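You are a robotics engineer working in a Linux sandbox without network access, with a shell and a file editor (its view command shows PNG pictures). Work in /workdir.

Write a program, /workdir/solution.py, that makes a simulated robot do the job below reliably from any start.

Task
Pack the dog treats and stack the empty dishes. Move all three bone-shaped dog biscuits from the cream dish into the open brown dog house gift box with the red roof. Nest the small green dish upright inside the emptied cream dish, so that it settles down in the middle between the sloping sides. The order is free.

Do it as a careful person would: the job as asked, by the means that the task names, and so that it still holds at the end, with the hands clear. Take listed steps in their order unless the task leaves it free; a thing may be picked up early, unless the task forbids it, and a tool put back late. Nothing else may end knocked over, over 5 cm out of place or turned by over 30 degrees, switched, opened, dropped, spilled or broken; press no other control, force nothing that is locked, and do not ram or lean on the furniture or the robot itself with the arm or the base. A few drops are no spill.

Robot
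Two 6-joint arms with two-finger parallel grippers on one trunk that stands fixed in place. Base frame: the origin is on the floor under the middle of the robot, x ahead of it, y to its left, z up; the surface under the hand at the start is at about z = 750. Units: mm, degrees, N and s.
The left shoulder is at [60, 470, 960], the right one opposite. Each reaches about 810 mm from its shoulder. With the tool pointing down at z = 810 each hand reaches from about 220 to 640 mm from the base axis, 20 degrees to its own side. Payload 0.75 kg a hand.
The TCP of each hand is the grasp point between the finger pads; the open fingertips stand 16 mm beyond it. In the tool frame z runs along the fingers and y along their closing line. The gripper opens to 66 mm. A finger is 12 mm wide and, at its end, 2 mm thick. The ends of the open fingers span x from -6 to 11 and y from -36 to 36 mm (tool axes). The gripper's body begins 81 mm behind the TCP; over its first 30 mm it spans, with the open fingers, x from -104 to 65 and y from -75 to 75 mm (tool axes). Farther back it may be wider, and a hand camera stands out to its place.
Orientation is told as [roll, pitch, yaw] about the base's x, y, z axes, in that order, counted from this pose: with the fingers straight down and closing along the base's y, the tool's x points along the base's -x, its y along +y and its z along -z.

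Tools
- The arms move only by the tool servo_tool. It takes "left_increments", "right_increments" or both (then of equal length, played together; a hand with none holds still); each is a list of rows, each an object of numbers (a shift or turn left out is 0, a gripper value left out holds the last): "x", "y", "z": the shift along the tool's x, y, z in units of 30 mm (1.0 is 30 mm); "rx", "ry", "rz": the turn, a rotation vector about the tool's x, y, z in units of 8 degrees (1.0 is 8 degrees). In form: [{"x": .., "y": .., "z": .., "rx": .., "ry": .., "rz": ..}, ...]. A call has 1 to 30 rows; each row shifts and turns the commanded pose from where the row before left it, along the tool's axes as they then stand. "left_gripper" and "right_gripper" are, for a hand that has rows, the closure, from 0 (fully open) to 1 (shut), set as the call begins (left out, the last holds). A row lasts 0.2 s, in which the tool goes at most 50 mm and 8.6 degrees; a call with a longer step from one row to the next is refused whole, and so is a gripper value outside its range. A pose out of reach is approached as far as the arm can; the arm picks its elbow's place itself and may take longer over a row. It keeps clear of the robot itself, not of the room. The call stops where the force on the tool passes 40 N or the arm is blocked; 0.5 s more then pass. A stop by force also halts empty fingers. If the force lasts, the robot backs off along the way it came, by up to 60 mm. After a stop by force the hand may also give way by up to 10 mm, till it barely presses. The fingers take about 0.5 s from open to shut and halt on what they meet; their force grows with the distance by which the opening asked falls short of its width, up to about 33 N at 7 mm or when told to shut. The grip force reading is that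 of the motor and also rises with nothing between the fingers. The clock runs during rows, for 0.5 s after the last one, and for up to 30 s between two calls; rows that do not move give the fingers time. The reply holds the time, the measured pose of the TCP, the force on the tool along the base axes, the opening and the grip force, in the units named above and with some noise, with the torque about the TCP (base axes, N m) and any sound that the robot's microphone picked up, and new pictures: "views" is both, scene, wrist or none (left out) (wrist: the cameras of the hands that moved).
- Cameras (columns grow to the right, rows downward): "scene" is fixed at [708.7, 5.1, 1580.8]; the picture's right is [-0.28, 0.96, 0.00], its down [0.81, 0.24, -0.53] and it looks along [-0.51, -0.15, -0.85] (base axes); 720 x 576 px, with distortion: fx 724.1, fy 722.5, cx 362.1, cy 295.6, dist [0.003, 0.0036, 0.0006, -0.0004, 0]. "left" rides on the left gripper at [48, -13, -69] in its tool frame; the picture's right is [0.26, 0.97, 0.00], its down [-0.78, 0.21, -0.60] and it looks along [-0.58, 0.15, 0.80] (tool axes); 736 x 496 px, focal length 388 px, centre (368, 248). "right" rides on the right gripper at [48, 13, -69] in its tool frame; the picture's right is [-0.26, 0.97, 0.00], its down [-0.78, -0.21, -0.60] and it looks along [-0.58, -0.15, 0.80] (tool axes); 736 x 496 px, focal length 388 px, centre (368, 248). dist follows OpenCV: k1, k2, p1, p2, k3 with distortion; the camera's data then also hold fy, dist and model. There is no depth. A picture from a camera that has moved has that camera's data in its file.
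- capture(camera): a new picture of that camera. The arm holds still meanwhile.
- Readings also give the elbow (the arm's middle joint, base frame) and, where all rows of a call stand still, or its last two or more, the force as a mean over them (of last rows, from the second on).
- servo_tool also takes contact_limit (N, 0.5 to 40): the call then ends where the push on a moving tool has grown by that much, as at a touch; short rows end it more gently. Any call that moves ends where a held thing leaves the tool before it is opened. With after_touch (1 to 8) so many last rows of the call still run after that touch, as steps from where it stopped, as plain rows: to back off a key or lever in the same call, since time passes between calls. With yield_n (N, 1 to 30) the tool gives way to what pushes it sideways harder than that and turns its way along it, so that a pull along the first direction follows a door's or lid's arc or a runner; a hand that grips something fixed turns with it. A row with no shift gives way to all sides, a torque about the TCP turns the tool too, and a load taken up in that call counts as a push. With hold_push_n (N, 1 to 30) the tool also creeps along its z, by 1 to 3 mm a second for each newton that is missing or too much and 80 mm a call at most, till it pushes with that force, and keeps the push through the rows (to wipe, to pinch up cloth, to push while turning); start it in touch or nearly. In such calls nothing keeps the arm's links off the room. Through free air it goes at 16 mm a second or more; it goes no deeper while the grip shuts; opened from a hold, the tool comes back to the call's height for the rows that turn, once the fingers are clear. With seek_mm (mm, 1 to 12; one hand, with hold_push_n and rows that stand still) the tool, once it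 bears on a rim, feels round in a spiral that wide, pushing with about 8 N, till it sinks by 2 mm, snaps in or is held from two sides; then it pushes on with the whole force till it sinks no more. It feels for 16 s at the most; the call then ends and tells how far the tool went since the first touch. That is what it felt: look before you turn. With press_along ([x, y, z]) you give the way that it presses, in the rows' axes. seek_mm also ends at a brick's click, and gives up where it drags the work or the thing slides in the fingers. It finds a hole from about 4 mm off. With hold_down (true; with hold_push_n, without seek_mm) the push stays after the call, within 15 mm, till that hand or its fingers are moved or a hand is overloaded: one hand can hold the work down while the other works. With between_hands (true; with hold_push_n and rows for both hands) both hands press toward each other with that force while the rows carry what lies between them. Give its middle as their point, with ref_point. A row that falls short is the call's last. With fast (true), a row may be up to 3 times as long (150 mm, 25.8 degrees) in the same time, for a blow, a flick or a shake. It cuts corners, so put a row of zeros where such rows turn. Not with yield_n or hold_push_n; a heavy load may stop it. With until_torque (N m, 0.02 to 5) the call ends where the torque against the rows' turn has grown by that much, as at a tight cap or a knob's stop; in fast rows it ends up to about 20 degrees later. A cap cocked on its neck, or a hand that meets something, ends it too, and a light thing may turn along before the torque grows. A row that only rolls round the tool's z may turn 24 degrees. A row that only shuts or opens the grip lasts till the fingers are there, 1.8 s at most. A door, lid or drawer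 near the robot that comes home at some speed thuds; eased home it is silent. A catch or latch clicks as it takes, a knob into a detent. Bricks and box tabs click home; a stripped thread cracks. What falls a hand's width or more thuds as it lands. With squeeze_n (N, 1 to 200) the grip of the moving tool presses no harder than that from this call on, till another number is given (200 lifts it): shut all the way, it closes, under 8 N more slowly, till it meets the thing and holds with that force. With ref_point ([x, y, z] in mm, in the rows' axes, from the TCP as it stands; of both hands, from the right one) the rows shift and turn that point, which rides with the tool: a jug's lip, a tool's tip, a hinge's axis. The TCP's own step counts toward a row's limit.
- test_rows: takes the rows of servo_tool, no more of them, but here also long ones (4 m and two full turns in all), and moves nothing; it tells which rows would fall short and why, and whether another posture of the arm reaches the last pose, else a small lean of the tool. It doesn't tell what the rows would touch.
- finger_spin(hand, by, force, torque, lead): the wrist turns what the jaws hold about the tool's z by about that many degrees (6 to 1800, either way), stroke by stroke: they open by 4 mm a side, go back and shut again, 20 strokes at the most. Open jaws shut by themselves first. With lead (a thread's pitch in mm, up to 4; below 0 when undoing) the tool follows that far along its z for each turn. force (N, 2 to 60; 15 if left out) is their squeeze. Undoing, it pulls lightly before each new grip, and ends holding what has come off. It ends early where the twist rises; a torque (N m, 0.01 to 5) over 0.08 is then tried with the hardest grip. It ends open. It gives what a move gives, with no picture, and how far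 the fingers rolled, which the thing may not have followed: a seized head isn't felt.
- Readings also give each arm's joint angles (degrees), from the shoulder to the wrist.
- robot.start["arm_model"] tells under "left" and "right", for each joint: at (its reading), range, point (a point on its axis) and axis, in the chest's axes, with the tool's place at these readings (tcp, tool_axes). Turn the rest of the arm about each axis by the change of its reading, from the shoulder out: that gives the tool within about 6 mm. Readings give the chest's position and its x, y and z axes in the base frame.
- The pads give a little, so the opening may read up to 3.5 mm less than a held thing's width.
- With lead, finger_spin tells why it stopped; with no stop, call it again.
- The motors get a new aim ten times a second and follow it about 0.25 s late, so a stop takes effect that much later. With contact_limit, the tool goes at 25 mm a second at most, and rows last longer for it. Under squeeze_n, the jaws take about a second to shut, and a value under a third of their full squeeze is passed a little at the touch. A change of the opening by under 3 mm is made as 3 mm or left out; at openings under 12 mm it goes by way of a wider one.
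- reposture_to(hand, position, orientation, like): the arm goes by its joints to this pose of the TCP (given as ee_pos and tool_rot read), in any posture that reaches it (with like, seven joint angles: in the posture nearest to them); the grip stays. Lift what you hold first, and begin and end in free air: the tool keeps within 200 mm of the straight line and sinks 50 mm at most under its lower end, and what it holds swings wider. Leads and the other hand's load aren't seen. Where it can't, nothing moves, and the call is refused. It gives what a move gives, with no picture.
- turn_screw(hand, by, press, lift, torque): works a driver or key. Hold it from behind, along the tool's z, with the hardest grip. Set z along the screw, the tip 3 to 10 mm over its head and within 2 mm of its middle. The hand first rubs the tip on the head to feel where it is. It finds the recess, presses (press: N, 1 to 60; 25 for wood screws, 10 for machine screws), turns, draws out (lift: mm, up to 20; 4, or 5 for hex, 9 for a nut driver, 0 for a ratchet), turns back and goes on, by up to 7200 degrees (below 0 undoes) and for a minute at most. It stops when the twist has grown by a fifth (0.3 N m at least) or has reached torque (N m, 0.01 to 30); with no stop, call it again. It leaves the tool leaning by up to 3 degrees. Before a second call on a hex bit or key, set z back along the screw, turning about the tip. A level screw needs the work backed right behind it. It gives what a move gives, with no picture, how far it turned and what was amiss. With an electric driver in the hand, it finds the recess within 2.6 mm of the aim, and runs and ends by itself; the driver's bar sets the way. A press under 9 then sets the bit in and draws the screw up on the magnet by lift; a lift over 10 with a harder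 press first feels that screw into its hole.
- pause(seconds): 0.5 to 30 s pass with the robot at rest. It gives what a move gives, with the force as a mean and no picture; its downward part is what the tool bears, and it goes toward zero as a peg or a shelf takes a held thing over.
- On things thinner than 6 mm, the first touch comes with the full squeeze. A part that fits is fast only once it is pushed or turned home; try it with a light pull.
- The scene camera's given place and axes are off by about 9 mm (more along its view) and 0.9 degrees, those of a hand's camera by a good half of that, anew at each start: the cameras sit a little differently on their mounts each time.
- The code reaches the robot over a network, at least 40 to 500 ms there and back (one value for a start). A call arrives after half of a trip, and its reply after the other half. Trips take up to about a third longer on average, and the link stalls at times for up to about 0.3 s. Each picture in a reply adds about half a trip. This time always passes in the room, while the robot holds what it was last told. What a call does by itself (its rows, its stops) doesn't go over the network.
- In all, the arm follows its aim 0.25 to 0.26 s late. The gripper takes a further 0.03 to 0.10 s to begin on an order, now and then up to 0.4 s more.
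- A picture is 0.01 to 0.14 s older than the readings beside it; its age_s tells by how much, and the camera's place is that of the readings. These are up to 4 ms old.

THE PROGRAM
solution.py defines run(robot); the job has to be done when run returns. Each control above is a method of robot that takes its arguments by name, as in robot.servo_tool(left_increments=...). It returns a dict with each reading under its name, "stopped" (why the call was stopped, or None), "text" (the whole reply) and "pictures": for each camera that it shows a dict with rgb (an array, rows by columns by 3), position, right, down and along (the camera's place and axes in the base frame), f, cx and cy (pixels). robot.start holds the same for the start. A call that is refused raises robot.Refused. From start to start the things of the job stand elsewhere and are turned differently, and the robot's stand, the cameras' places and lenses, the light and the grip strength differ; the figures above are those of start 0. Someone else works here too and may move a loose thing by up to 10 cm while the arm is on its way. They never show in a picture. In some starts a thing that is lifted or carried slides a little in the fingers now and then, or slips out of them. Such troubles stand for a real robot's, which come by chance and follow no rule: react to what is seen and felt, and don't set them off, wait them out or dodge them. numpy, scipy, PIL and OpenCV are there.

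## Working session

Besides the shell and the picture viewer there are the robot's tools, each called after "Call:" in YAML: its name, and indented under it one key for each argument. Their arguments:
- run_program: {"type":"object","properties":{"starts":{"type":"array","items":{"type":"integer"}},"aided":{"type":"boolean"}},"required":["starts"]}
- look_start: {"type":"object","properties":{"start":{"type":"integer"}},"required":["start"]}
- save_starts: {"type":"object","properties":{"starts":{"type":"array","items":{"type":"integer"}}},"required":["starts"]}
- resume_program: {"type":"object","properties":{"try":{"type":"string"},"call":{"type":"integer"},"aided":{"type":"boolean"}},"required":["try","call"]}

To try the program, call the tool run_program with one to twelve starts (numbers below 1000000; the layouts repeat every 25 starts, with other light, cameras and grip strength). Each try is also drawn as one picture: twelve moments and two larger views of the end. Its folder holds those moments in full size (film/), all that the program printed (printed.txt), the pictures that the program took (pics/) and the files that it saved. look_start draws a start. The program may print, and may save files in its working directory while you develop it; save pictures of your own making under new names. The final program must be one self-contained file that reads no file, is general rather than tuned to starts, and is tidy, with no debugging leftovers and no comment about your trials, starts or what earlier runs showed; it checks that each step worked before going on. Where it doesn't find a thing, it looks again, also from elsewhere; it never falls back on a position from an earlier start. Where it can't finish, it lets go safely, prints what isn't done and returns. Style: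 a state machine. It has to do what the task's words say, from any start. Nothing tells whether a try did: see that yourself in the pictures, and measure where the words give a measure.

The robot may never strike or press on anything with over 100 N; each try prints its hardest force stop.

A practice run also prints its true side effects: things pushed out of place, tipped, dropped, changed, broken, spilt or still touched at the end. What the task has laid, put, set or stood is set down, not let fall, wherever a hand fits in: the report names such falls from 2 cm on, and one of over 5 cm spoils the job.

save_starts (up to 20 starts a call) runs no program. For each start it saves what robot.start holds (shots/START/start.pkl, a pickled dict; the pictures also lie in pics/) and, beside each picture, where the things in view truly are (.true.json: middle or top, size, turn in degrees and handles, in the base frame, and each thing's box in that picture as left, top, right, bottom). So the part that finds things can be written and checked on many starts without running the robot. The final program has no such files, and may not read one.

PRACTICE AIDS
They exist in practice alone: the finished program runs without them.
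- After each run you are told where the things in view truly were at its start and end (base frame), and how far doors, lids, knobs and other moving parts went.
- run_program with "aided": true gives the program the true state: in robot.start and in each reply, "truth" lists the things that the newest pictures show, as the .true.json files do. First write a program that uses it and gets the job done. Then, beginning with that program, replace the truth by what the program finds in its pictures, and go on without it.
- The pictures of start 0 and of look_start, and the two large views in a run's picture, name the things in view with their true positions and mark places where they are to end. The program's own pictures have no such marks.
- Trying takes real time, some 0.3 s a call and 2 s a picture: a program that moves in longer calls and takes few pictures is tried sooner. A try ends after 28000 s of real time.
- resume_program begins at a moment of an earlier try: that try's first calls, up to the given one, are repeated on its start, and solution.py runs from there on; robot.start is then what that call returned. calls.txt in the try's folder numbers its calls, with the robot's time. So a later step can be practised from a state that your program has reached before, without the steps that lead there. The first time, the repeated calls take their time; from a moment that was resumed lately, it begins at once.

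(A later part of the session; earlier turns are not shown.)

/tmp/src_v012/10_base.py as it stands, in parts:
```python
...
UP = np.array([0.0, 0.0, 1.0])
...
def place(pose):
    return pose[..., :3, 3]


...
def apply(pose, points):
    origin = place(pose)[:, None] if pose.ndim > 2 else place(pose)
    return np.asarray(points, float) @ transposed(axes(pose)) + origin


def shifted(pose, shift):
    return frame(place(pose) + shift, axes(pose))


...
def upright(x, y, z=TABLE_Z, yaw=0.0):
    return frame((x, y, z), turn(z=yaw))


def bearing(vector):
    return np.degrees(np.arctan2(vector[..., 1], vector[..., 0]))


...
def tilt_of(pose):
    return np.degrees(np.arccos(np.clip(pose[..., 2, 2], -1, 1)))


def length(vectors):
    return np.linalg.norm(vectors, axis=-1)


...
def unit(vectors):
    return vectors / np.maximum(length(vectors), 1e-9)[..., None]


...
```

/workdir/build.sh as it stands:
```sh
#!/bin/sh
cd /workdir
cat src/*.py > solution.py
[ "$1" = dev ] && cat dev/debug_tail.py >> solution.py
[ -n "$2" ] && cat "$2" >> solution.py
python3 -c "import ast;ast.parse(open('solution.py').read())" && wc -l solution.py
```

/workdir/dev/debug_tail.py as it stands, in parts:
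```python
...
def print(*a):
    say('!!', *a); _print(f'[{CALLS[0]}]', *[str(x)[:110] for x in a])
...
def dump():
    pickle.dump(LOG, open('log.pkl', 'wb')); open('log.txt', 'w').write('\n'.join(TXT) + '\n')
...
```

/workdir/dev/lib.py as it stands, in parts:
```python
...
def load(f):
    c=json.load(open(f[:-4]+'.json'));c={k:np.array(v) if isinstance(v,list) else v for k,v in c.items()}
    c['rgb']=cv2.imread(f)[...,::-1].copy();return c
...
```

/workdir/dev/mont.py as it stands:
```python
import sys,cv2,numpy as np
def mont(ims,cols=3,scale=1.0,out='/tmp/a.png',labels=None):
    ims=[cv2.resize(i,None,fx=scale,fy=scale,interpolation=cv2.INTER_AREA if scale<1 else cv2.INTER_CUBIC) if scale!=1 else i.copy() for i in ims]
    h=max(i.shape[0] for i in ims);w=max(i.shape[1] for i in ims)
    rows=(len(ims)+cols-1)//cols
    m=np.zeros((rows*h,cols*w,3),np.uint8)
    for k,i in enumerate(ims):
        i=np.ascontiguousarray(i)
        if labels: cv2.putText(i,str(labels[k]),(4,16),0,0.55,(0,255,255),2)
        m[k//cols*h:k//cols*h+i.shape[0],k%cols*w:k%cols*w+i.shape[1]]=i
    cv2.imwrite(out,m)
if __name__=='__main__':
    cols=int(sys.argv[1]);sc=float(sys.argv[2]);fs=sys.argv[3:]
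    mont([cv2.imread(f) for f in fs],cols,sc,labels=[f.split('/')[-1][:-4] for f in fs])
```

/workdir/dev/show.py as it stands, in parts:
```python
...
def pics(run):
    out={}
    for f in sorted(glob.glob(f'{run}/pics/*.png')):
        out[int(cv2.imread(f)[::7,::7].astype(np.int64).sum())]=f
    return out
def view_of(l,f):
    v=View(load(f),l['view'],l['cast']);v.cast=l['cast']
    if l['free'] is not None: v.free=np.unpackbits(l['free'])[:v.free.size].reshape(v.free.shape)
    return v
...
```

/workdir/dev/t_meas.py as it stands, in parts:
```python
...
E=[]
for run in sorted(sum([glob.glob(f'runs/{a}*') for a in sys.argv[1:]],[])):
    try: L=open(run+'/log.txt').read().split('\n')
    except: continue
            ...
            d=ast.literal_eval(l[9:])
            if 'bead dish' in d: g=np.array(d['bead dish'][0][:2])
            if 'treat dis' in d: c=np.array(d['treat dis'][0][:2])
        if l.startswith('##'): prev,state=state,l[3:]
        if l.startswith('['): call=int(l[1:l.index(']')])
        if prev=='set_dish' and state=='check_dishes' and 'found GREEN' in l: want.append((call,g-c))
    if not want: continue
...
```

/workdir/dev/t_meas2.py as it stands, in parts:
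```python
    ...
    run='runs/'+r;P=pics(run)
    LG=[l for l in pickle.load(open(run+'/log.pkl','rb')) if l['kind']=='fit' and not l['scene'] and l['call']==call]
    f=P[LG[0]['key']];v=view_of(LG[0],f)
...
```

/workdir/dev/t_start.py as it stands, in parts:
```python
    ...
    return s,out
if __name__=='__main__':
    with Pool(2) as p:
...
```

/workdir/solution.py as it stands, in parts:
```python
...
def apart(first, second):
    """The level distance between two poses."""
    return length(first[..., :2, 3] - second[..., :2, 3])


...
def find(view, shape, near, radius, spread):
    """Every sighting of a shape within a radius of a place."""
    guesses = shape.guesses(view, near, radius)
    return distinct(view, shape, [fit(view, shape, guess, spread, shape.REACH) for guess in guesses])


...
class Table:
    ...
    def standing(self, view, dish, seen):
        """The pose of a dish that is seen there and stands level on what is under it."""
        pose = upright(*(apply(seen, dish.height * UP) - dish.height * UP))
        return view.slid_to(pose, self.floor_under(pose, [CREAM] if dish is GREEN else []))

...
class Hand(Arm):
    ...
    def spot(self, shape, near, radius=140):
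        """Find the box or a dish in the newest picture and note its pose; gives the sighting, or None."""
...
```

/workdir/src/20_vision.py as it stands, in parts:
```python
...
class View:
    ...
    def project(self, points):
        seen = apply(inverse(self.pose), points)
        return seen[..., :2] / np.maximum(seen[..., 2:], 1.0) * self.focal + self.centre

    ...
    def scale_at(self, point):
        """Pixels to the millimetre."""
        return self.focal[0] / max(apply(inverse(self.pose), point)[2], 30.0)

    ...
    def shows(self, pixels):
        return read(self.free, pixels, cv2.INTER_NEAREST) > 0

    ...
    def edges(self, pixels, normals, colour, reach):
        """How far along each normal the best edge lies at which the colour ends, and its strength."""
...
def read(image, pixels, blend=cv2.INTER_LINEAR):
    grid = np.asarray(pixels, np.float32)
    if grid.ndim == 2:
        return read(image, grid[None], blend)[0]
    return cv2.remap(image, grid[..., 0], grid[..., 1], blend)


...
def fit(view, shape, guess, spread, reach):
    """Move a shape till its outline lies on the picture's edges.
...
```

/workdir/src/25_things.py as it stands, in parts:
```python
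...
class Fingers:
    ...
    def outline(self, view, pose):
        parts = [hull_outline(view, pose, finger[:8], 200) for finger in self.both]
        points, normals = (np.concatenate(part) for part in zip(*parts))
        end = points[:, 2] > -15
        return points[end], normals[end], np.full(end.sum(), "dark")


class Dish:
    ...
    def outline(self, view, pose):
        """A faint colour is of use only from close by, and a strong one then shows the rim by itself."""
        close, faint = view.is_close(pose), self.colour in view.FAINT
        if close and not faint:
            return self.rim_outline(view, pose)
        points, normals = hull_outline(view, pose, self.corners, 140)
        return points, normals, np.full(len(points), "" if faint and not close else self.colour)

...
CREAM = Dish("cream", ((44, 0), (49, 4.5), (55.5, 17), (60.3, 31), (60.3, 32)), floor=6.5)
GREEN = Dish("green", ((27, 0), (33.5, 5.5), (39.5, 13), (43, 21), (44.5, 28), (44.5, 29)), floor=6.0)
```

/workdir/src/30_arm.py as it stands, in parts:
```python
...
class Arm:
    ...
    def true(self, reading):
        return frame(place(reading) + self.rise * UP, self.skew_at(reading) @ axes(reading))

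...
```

View /tmp/a.png

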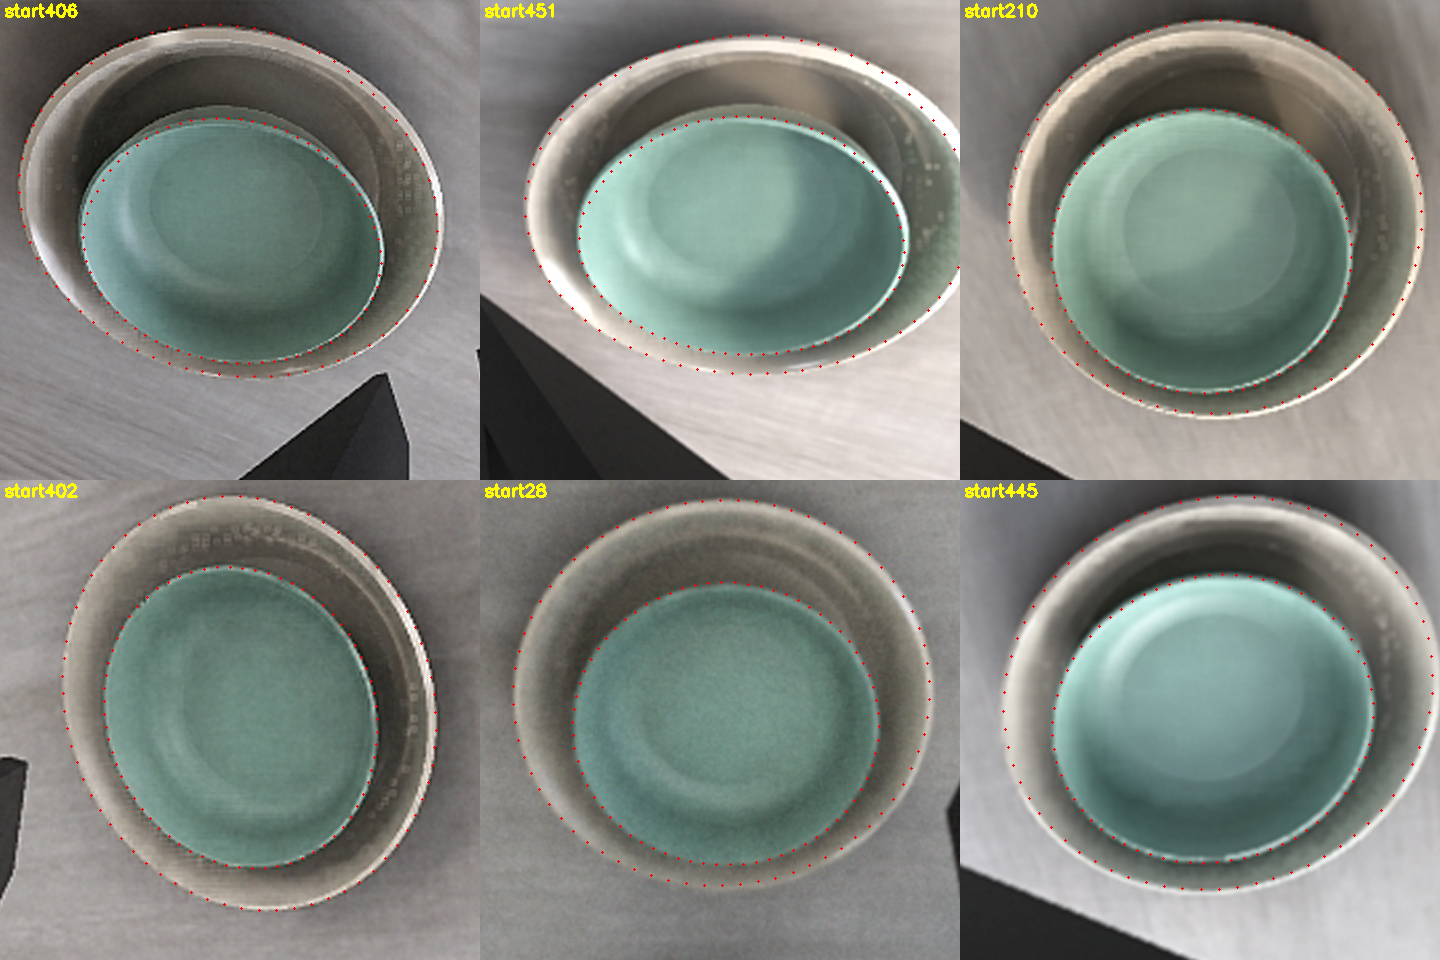

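```bash
cd /workdir && cat > dev/t_meas3.py <<'EOF'
import re,ast,os
from dev.lib import *
from dev.show import pics, view_of
def cases():
    if os.path.exists('/tmp/cases.pkl'): return pickle.load(open('/tmp/cases.pkl','rb'))
    out=[]
    for run in sorted(sum([glob.glob(f'runs/{a}*') for a in ('013','014','015','020','021')],[])):
        try: L=open(run+'/log.txt').read().split('\n')
        except: continue
        g=c=None;state=prev=None;call=0;want=[]
        for l in L:
            if l.startswith('   truth'):
                d=ast.literal_eval(l[9:])
                if 'bead dish' in d: g=np.array(d['bead dish'][0][:2])
                if 'treat dis' in d: c=np.array(d['treat dis'][0][:2])
            if l.startswith('##'): prev,state=state,l[3:]
            if l.startswith('['): call=int(l[1:l.index(']')])
            if prev=='set_dish' and state=='check_dishes' and 'found GREEN' in l: want.append((call,g-c))
        if not want: continue
        LG=[l for l in pickle.load(open(run+'/log.pkl','rb')) if l['kind']=='fit' and not l['scene']];P=pics(run)
        for call,t in want:
            k=[l for l in LG if l['call']==call and l['name']=='CREAM']
            if not k: continue
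            C=max(k,key=lambda l:l['support']*np.sqrt(l['shown']))
            out.append((run[5:],P[C['key']],C,t))
    pickle.dump(out,open('/tmp/cases.pkl','wb'));return out
def st(v,pose,dish,z):
    p=apply(pose,dish.height*UP)-dish.height*UP; s=p-place(v.pose); return p+s*(z-p[2])/s[2]
CS=[(n,view_of(C,f),C,t) for n,f,C,t in cases()]
def ev(name,G,C,verbose=False,floor=6.5):
    E=[];S=[]
    for n,v,c,t in CS:
        c0=upright(*st(v,c['pose'],CREAM,750))
        a=fit(v,C,c0,(15,15,8,1.5,1.5,15),7);b=fit(v,G,shifted(c0,floor*UP),(15,15,8,1.5,1.5,15),7)
        e=(st(v,b.pose,G,750+floor)-st(v,a.pose,C,750))[:2]-t
        eye=place(v.pose)-place(c0);u=-unit(eye[:2]);sl=np.degrees(np.arctan2(length(eye[:2]),eye[2]))
        E.append((e@u,e[0]*u[1]-e[1]*u[0],length(e),sl));S.append((a.support,b.support,place(b.pose)[2]-place(a.pose)[2],place(a.pose)[2]))
        if verbose: print(n,np.array(E[-1]),np.array(S[-1]).round(2).tolist(),v.project(place(c0)).round(),round(v.scale_at(place(c0)),2))
    E=np.array(E);S=np.array(S)
    print(name,'away %.2f+-%.2f side %.2f+-%.2f rms %.2f max %.1f'%(E[:,0].mean(),E[:,0].std(),E[:,1].mean(),E[:,1].std(),np.sqrt((E[:,2]**2).mean()),E[:,2].max()),'sup %.3f %.3f min %.2f %.2f dz %.1f+-%.1f'%(*S[:,:2].mean(0),*S[:,:2].min(0),S[:,2].mean(),S[:,2].std()))
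if __name__=='__main__':
    ev('now',GREEN,CREAM,True)
    import copy
    G=copy.copy(GREEN);G.outline=G.rim_outline
    ev('green rim',G,CREAM)
EOF
python3 -m dev.t_meas3 | cut -c1-130
```

```text
013_start102 [ 1.2 -1.1  1.6 22.2] [0.88, 1.0, 9.05, 747.19] [369. 148.] 1.39
013_start102 [ 1.7 -0.6  1.8 26.6] [0.88, 0.98, 6.95, 749.21] [538.  97.] 1.58
013_start105 [-1.2 -1.1  1.7 22. ] [0.94, 0.95, 11.12, 751.09] [356. 106.] 1.16
013_start107 [ 1.4 -1.8  2.3 31.8] [0.91, 0.83, 7.46, 749.75] [223.  96.] 1.54
013_start108 [ 2.2 -1.4  2.7 29.7] [0.93, 0.96, 8.19, 754.62] [299.  76.] 1.2
013_start108 [ 1.1  0.7  1.3 20.9] [1.0, 1.0, 3.34, 756.9] [337. 144.] 1.42
013_start116 [ 1.3 -1.6  2.1 35.1] [0.86, 0.79, 8.21, 750.44] [295.  95.] 1.47
013_start117 [ 1.1 -1.8  2.1 32.2] [0.9, 0.85, 7.45, 747.88] [293.  93.] 1.49
013_start120 [ 2.4  0.4  2.4 22.5] [0.96, 0.98, 6.59, 753.77] [519. 116.] 1.21
013_start121 [ 2.2 -0.3  2.3 24.9] [0.96, 0.98, 5.57, 754.23] [353. 151.] 1.39
013_start123 [ 3.  -1.3  3.2 25.6] [0.94, 1.0, 7.39, 751.77] [223. 110.] 1.23
013_start124 [ 1.2 -0.   1.2 24.2] [0.99, 1.0, 4.28, 755.09] [399. 159.] 1.38
013_start128 [ 2.5 -0.3  2.5 26.2] [0.97, 1.0, 6.33, 756.47] [222. 109.] 1.21
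013_start134 [ 1.8 -1.1  2.1 15.2] [0.97, 1.0, 8.08, 755.47] [287. 117.] 1.16
014_start102 [ 2.8 -1.1  3.  25.9] [0.92, 1.0, 9.16, 752.86] [220. 106.] 1.24
014_start102 [ 2.6 -0.3  2.6 22.3] [0.94, 1.0, 7.62, 756.39] [519. 114.] 1.21
014_start124 [ 0.9 -0.6  1.1 11.5] [1.0, 1.0, 2.03, 751.66] [210. 123.] 1.24
014_start124 [ 0.1 -0.2  0.2 14.3] [1.0, 1.0, 2.64, 757.78] [224. 116.] 1.21
014_start200 [ 2.3 -0.8  2.5 26.1] [0.88, 0.97, 7.82, 753.86] [374. 151.] 1.65
014_start201 [ 2.7  0.1  2.7 21.4] [0.94, 0.99, 6.71, 756.61] [531. 111.] 1.24
014_start203 [ 2.1 -1.2  2.4 30.5] [0.9, 1.0, 8.94, 753.7] [211. 101.] 1.23
014_start206 [ 2.2 -1.8  2.8 28.9] [0.94, 1.0, 7.78, 753.53] [297. 107.] 1.16
014_start210 [ 2.7 -0.8  2.9 22.3] [0.97, 0.99, 7.8, 752.04] [475. 111.] 1.21
014_start210 [ 2.9 -1.   3.1 22.5] [0.97, 0.99, 7.63, 751.98] [471. 106.] 1.19
014_start212 [ 0.9  2.3  2.5 33. ] [0.95, 0.98, 7.47, 755.04] [353. 144.] 1.4
014_start213 [ 1.4 -0.9  1.7 20.1] [1.0, 1.0, 2.4, 754.88] [206.  95.] 1.25
014_start215 [ 2.2  1.5  2.7 32.7] [0.86, 0.89, 8.38, 751.76] [393. 148.] 1.42
014_start215 [ 3.4 -1.5  3.7 33.6] [0.9, 0.83, 5.31, 751.18] [184.  92.] 1.58
014_start215 [ 3.9 -1.2  4.  34. ] [0.88, 0.92, 4.86, 749.71] [224.  92.] 1.23
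014_start219 [ 0.6 -0.3  0.7 21.4] [1.0, 1.0, 2.36, 753.96] [208. 111.] 1.25
014_start222 [ 4.  -1.6  4.3 35.3] [0.9, 0.75, 4.55, 751.04] [460.  93.] 1.48
015_start25 [ 2.3 -1.4  2.7 25.4] [0.92, 1.0, 8.16, 751.22] [376. 146.] 1.39
015_start26 [ 2.7 -1.2  2.9 24.9] [0.94, 0.98, 7.05, 755.0] [395. 166.] 1.38
015_start26 [ 1.7 -1.5  2.3 28.3] [0.95, 1.0, 7.57, 751.84] [232.  96.] 1.24
015_start27 [ 0.8 -0.5  1.  22.7] [1.0, 1.0, 2.59, 752.84] [380. 117.] 1.14
015_start28 [ 2.4 -0.7  2.5 22.8] [0.9, 1.0, 6.42, 753.7] [365. 152.] 1.41
015_start29 [ 1.9 -2.   2.7 20.8] [0.94, 1.0, 9.63, 750.06] [359.  98.] 1.16
015_start31 [ 1.4 -0.5  1.5 11.1] [0.97, 0.96, 5.6, 756.93] [204. 118.] 1.23
015_start32 [ 2.4 -1.3  2.8 25.6] [0.92, 1.0, 7.05, 753.29] [526. 107.] 1.24
015_start33 [ 1.6 -1.9  2.5 33.8] [0.9, 0.87, 8.38, 751.47] [296.  64.] 1.21
015_start34 [ 2.1 -0.2  2.1 15. ] [0.98, 0.97, 5.09, 751.52] [367.  94.] 1.17
015_start35 [ 0.9 -1.1  1.4 22.3] [1.0, 1.0, 2.4, 754.93] [206. 117.] 1.22
015_start36 [-0.1  0.2  0.3 23.3] [0.92, 1.0, 12.39, 749.64] [376. 118.] 1.14
020_start30 [ 2.4 -1.   2.6 15.3] [0.94, 0.75, 6.87, 753.64] [291. 116.] 1.16
020_start401 [-0.1 -0.1  0.1 24.2] [0.95, 0.86, 9.87, 751.78] [404. 164.] 1.38
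020_start421 [ 1.8 -1.   2.  16.6] [0.94, 0.79, 6.78, 746.93] [220. 158.] 1.78
020_start425 [ 1.  -1.8  2.  21.9] [0.92, 1.0, 9.62, 752.17] [388. 113.] 1.15
020_start433 [ 1.4 -0.8  1.6 11.7] [0.94, 1.0, 8.52, 760.12] [221. 122.] 1.2
020_start435 [ 1.  -1.5  1.8 36. ] [0.9, 0.85, 7.29, 750.69] [453.  81.] 1.5
020_start437 [ 1.8  1.4  2.3 25.9] [0.94, 0.94, 8.82, 747.5] [518. 100.] 1.24
020_start442 [ 3.1 -0.8  3.2 29.9] [0.91, 0.91, 5.42, 747.95] [195.  82.] 1.6
020_start445 [ 2.8 -0.8  2.9 22.4] [0.95, 1.0, 8.14, 753.28] [513. 118.] 1.2
020_start451 [ 3.9 -1.6  4.2 36.7] [0.87, 0.78, 6.58, 755.11] [549. 145.] 1.52
020_start451 [ 1.1 -0.2  1.1 37.6] [0.9, 0.93, 5.82, 742.94] [194.  86.] 1.59
020_start453 [-0.6 -0.7  0.9 31.6] [0.84, 0.65, 10.09, 748.2] [370. 110.] 1.42
021_start402 [ 1.1  0.7  1.3 22.8] [1.0, 1.0, 2.7, 752.23] [379. 114.] 1.15
021_start404 [ 1.9  0.7  2.  23.8] [0.99, 1.0, 3.48, 759.11] [371. 124.] 1.12
021_start405 [ 2.8  0.2  2.8 27.3] [0.89, 0.99, 5.62, 753.6] [376.  62.] 1.18
021_start406 [ 1.4 -1.3  1.9 34.6] [0.9, 0.79, 6.69, 753.58] [287.  87.] 1.47
021_start406 [ 1.9 -1.5  2.4 34.4] [0.91, 0.76, 6.8, 753.22] [288.  87.] 1.48
021_start406 [ 1.9 -0.1  1.9 34.4] [0.91, 0.79, 5.72, 753.22] [288.  89.] 1.48
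021_start407 [ 1.2 -1.6  2.  11.1] [0.95, 1.0, 9.59, 748.81] [202. 117.] 1.21
now away 1.80+-1.02 side -0.72+-0.87 rms 2.36 max 4.3 sup 0.934 0.939 min 0.84 0.65 dz 6.8+-2.3
green rim away 0.57+-0.98 side -0.73+-0.93 rms 1.64 max 2.5 sup 0.934 0.948 min 0.84 0.50 dz 6.5+-2.4
```

```bash
cd /workdir && cmp solution.py dev/final_v1.py && echo same && cat > dev/t_meas4.py <<'EOF'
from dev.t_meas3 import *
import copy
R=copy.copy(GREEN);R.outline=R.rim_outline
def ev2(name,spread,reach,guess='stand',verbose=False):
    E=[];S=[];T=[]
    for n,v,c,t in CS:
        c0=upright(*st(v,c['pose'],CREAM,750))
        f=find(v,GREEN,place(c0),30,(15,15,8,1.5,1.5,15))
        if not f: print('none',n);continue
        g=f[0].pose
        if guess=='stand': g=upright(*st(v,g,GREEN,756.5))
        b=fit(v,R,g,spread,reach) if spread else f[0]
        m=(st(v,b.pose,GREEN,756.5)-place(c0))[:2];e=m-t
        eye=place(v.pose)-place(c0);u=-unit(eye[:2])
        E.append((e@u,e[0]*u[1]-e[1]*u[0],length(e)));S.append(b.support);T.append((length(t),length(m)))
        if verbose: print(n,t,m,round(b.support,2))
    E=np.array(E);T=np.array(T)
    print(name,'away %.2f+-%.2f side %.2f+-%.2f rms %.2f max %.1f'%(E[:,0].mean(),E[:,0].std(),E[:,1].mean(),E[:,1].std(),np.sqrt((E[:,2]**2).mean()),E[:,2].max()),'sup %.3f min %.2f'%(np.mean(S),min(S)),
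          '| at 5.5: reseats',(T[:,1]>=5.5).sum(),'needless',((T[:,1]>=5.5)&(T[:,0]<4.5)).sum(),'worst passed %.1f'%T[T[:,1]<5.5,0].max(),
          '| at 5: reseats',(T[:,1]>=5).sum(),'needless',((T[:,1]>=5)&(T[:,0]<4.5)).sum(),'worst passed %.1f'%T[T[:,1]<5,0].max(),'of',len(T))
ev2('now',None,0)
ev2('rim 7',(15,15,8,1.5,1.5,15),7)
ev2('rim 4',(6,6,8,1.5,1.5,15),4)
ev2('rim 4 seen',(6,6,8,1.5,1.5,15),4,'seen')
ev2('rim 7 seen',(15,15,8,1.5,1.5,15),7,'seen')
ev2('rim 3 seen',(15,15,8,1.5,1.5,15),3,'seen')
EOF
python3 -m dev.t_meas4
```

```text
same
now away 1.88+-1.19 side -0.74+-0.91 rms 2.51 max 4.8 sup 0.944 min 0.66 | at 5.5: reseats 13 needless 8 worst passed 5.1 | at 5: reseats 15 needless 9 worst passed 5.1 of 62
rim 7 away 0.64+-0.91 side -0.75+-0.95 rms 1.64 max 2.5 sup 0.952 min 0.49 | at 5.5: reseats 4 needless 0 worst passed 6.7 | at 5: reseats 10 needless 4 worst passed 5.1 of 62
rim 4 away 0.99+-1.01 side -0.76+-0.97 rms 1.87 max 4.1 sup 0.925 min 0.55 | at 5.5: reseats 7 needless 2 worst passed 5.1 | at 5: reseats 10 needless 4 worst passed 5.1 of 62
rim 4 seen away 1.01+-0.97 side -0.76+-0.93 rms 1.84 max 2.9 sup 0.946 min 0.69 | at 5.5: reseats 6 needless 1 worst passed 5.1 | at 5: reseats 10 needless 4 worst passed 5.1 of 62
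rim 7 seen away 0.67+-0.97 side -0.76+-0.92 rms 1.68 max 2.8 sup 0.964 min 0.76 | at 5.5: reseats 4 needless 0 worst passed 6.7 | at 5: reseats 10 needless 4 worst passed 5.1 of 62
rim 3 seen away 1.34+-1.00 side -0.72+-0.93 rms 2.04 max 3.9 sup 0.925 min 0.66 | at 5.5: reseats 9 needless 4 worst passed 5.1 | at 5: reseats 14 needless 8 worst passed 5.1 of 62
```

```bash
cd /workdir && python3 - <<'EOF'
import json
for t in json.load(open('shots/0/pics/000_scene.true.json'))['things']:
    if 'dish' in t['name']: print(t)
EOF
cat > dev/t_meas5.py <<'EOF'
from dev.t_meas3 import *
rows={0:[],1:[]}
for n,v,c,t in CS:
    p=c['pose'];pts,nor,col=CREAM.outline(v,p);px=v.project(apply(p,pts));ok=v.shows(px)
    off,s=v.edges(px,nor,'',5.0)
    w=apply(p,pts)-place(p);eye=place(v.pose)-place(p)
    a=(bearing(w)-bearing(eye)+15)%360//30
    sc=v.scale_at(place(p))
    rows[int(c['support']>0.985)].append([np.median(off[ok&(a==k)])/sc if (ok&(a==k)).any() else np.nan for k in range(12)]+[tilt_of(p)])
    if len(rows[0])+len(rows[1])<40: print(n,round(c['support'],2),np.array(rows[int(c['support']>0.985)][-1]))
for k in rows: print(k,len(rows[k]),np.nanmean(rows[k],0))
EOF
python3 -m dev.t_meas5
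```

```text
{'name': 'bead dish', 'centre': [321.0, -293.0, 765.0], 'size': [90.0, 88.0, 29.0], 'yaw': -139.0, 'tilt': 0, 'foot_top_z': [750.0, 779.0], 'box': [198, 301, 269, 363]}
{'name': 'treat dish', 'centre': [300.0, 0.0, 766.0], 'size': [124.0, 121.0, 32.0], 'yaw': -90.0, 'tilt': 0, 'foot_top_z': [750.0, 782.0], 'box': [414, 330, 516, 422]}
013_start102 0.89 [-0.1 -0.1  0.4 -0.1 -0.1 -0.1  0.2  0.9 -0.1 -0.1 -0.8  0.4  1.3]
013_start102 0.89 [-0.2  0.1  0.2 -0.5 -0.1  0.3  0.7 -0.   0.1 -0.7  1.2  0.   0.5]
013_start105 0.94 [-0.  -0.  -0.2  0.5  0.1 -0.1 -0.2  0.2  0.8 -0.4  0.   0.1  0.2]
013_start107 0.9 [-0.1  0.2 -0.1 -0.  -0.1  0.9 -0.1 -0.2 -0.   0.1  0.1 -0.3  1.4]
013_start108 0.9 [-0.4  0.1 -0.1 -0.   0.4 -0.5 -0.1  0.2  0.  -0.  -0.2  1.7  1.3]
013_start108 1.0 [ 0.  -0.   nan -0.2  0.1  0.  -0.  -0.2  0.1  0.  -0.  -0.1  1.1]
013_start116 0.86 [-0.7 -0.4  0.3 -0.1 -0.1  0.4 -1.1 -0.3 -0.1  0.1  0.2  0.3  1.3]
013_start117 0.9 [-0.3  0.1  0.  -0.4  0.1 -0.2  0.1  nan -0.1  0.1  0.2  1.1  1.4]
013_start120 0.95 [-0.1  0.   0.1  0.   1.  -0.1  0.2  0.3 -0.4 -0.9  0.3 -0.1  1.1]
013_start121 0.96 [-0.   0.1  0.  -0.4  0.2 -0.3 -0.   0.3 -0.3  0.5  0.2 -0.1  1. ]
013_start123 0.94 [-0.1 -0.1  0.2 -0.9 -0.2  0.1  0.3  0.   0.2 -0.3 -0.   0.3  0.8]
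013_start124 0.99 [-0.  -0.   0.   0.   0.  -0.2  0.1  0.1 -0.   0.   0.   0.   1.6]
013_start128 0.95 [-0.1 -0.   0.1 -0.  -0.2  0.9 -0.1 -0.4  0.2 -0.8  0.6  0.   1.2]
013_start134 0.97 [-0.2 -0.   0.  -0.   0.2  nan -0.2  0.1  0.  -0.6  0.7  0.1  1.2]
014_start102 0.92 [-0.1 -0.1  0.2 -0.7 -0.2  0.4 -0.4 -0.1  0.2 -0.2 -0.9  0.4  1.2]
014_start102 0.94 [-0.1  0.   0.1  0.1 -0.5 -0.1  0.   0.3 -0.3 -0.9  0.5 -0.1  0.9]
014_start124 1.0 [-0.   0.  -0.  -0.   0.  -0.   0.  -0.  -0.   0.   0.1  0.   0.6]
014_start124 1.0 [-0.   0.   0.   0.  -0.1  0.   0.   0.  -0.   0.   0.  -0.   0.5]
014_start200 0.88 [ 0.2 -0.1  0.2 -0.5 -0.1 -0.   0.2 -0.1 -0.   0.1 -0.4  0.8  0.8]
014_start201 0.94 [-0.1 -0.   0.1  0.2 -0.6 -0.2  0.1  0.3 -0.3 -1.1  0.5 -0.   1. ]
014_start203 0.91 [-0.1  0.1  0.  -0.1  0.   0.  -0.4 -0.9 -0.3  0.3  0.1  1.3  1.1]
014_start206 0.93 [-0.6  0.1  0.1 -0.   0.2 -0.7 -0.3  0.3  0.4 -0.1 -0.5  1.   0.9]
014_start210 0.97 [-0.2 -0.1  0.2 -0.1 -0.  -0.3 -0.3  0.2  0.1 -0.5  0.8  0.1  1.3]
014_start210 0.97 [-0.1 -0.   0.2 -0.3  0.1  0.  -0.3  0.2  0.1 -0.5  0.7  0.1  1.2]
014_start212 0.95 [-0.2 -0.1  0.2 -0.3  0.3 -0.   0.  -0.4  0.1  0.  -0.   0.2  2.1]
014_start213 1.0 [-0.  -0.  -0.   0.   0.1 -0.  -0.1 -0.1  0.1  0.1 -0.  -0.   2.6]
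014_start215 0.85 [-0.9  1.7 -0.2  0.2 -0.1 -0.   0.1 -0.2  0.3 -0.6  0.4  0.   0.6]
014_start215 0.9 [-0.5  0.3  0.1 -0.1 -0.1  0.5 -0.5  0.2 -0.2  0.1  0.1  0.2  1.7]
014_start215 0.88 [-0.7 -0.6  0.2 -1.4  0.2 -0.   0.1 -0.1 -0.1  0.1  0.1  0.4  1.2]
014_start219 0.9 [ 0.1  0.  -0.2  1.3  0.2 -0.2 -0.3  0.   0.4  1.4 -0.1  0.   0.6]
014_start222 0.9 [-0.9 -0.3  0.1  0.  -0.1 -0.2  0.1 -0.1  0.2 -0.3  0.3  0.3  1.3]
015_start25 0.92 [-0.5  0.8 -0.  -0.1  0.2  0.1  0.1 -0.2  0.4  0.8  0.1 -0.   1.8]
015_start26 0.93 [-0.1 -0.2  0.2  0.2 -0.2 -0.4  0.5 -0.   0.1 -0.1 -0.6  0.5  1.1]
015_start26 0.94 [-0.4 -0.   0.   0.1 -0.2  0.4 -0.5 -0.2  0.3 -0.1 -0.9  0.8  0.4]
015_start27 1.0 [ 0.  -0.1 -0.   0.1  0.1 -0.  -0.4  0.   0.2 -0.  -0.   0.   2.7]
015_start28 0.9 [-0.   0.1  0.  -0.1  0.1  0.7 -0.6 -0.3  0.1 -0.4  0.4 -0.1  1.8]
015_start29 0.94 [ 0.2 -0.1  0.2 -0.2 -0.1 -0.1  0.2  0.3 -0.   0.1 -0.3 -1.3  1.7]
015_start31 0.98 [-0.1 -0.  -0.  -0.1  0.1  0.6 -0.5 -0.1  0.1 -0.5  0.8  0.2  3.2]
015_start32 0.92 [-0.2  0.1  0.1 -0.3 -0.1  0.4 -0.7 -0.3  0.3 -0.7  0.7 -0.1  1. ]
0 53 [-0.2 -0.1  0.1 -0.1 -0.   0.1 -0.1  0.   0.  -0.2  0.1  0.1  1.3]
1 9 [ 0.  -0.  -0.  -0.   0.1 -0.  -0.1 -0.   0.1  0.  -0.  -0.   1.5]
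```

```bash
cd /workdir && cat > /tmp/e.py <<'EOF'
from dev.ed import sub
sub(25, '''class Biscuit:
    """A flat bone''', '''class Rim:
    """The rim of a dish alone. Seen from a slant, it marks the middle better than the whole outline does."""

    def __init__(self, dish):
        self.outline = dish.rim_outline


class Biscuit:
    """A flat bone''')
sub(48, '''    def relocate_biscuit(self, expected):''', '''    def nest_offset(self):
        """How far the newest picture shows the green dish from the cream dish's middle; inf if it isn't near it."""
        view, cream = self.view(), self.things[CREAM]
        if not self.spot(GREEN, cream, 30):
            return np.inf
        rim = fit(view, Rim(GREEN), self.things[GREEN], (15, 15, 8, 1.5, 1.5, 15), GREEN.REACH)
        return apart(self.table.standing(view, GREEN, rim.pose) if rim.support > 0.6 else self.things[GREEN], cream)

    def relocate_biscuit(self, expected):''')
sub(50, '''        if hand.spot(GREEN, cream, 30) and apart(self.things[GREEN], cream) < min(4 + 1.5 * self.nestings, 9):''',
'''        if hand.nest_offset() < np.interp(self.nestings, (1, 2, 4), (5, 6, 9)):''')
EOF
python3 - < /tmp/e.py && ./build.sh && awk 'length>120' solution.py | wc -l && diff dev/final_v1.py solution.py; cut -c1-60 runs/022_start506/calls.txt | head -3; ls runs/022_start506/pics | grep -v json | grep -v scene | tr '\n' ' '
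```

```text
1638 solution.py
0
453a454,460
> class Rim:
>     """The rim of a dish alone. Seen from a slant, it marks the middle better than the whole outline does."""
> 
>     def __init__(self, dish):
>         self.outline = dish.rim_outline
> 
> 
1254a1262,1269
>     def nest_offset(self):
>         """How far the newest picture shows the green dish from the cream dish's middle; inf if it isn't near it."""
>         view, cream = self.view(), self.things[CREAM]
>         if not self.spot(GREEN, cream, 30):
>             return np.inf
>         rim = fit(view, Rim(GREEN), self.things[GREEN], (15, 15, 8, 1.5, 1.5, 15), GREEN.REACH)
>         return apart(self.table.standing(view, GREEN, rim.pose) if rim.support > 0.6 else self.things[GREEN], cream)
> 
1523c1538
<         if hand.spot(GREEN, cream, 30) and apart(self.things[GREEN], cream) < min(4 + 1.5 * self.nestings, 9):
---
>         if hand.nest_offset() < np.interp(self.nestings, (1, 2, 4), (5, 6, 9)):
1 6.1 s servo_tool
2 10.6 s servo_tool
3 16.6 s servo_tool
000_left.png 000_right.png 003_right.png 004_right.png 005_right.png 010_right.png 012_right.png 014_right.png 019_right.png 020_right.png 021_right.png 026_right.png 028_right.png 030_right.png 035_right.png 036_right.png 037_right.png 043_right.png 048_right.png 049_right.png 054_right.png 056_right.png 058_right.png 063_right.png 067_right.png 068_right.png 069_right.png 074_right.png 075_right.png 076_right.png 081_right.png 
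```

```bash
cd /workdir && python3 - <<'EOF'
import glob,cv2,os,sys
sys.path.insert(0,'dev')
from mont import mont
fs=[f for f in sorted(glob.glob('runs/022_start506/pics/*.png')) if 'scene' not in f and '000_' not in f][:24]
mont([cv2.imread(f) for f in fs],6,0.33,labels=[os.path.basename(f)[:5] for f in fs])
EOF
```

```text
(no output)
```

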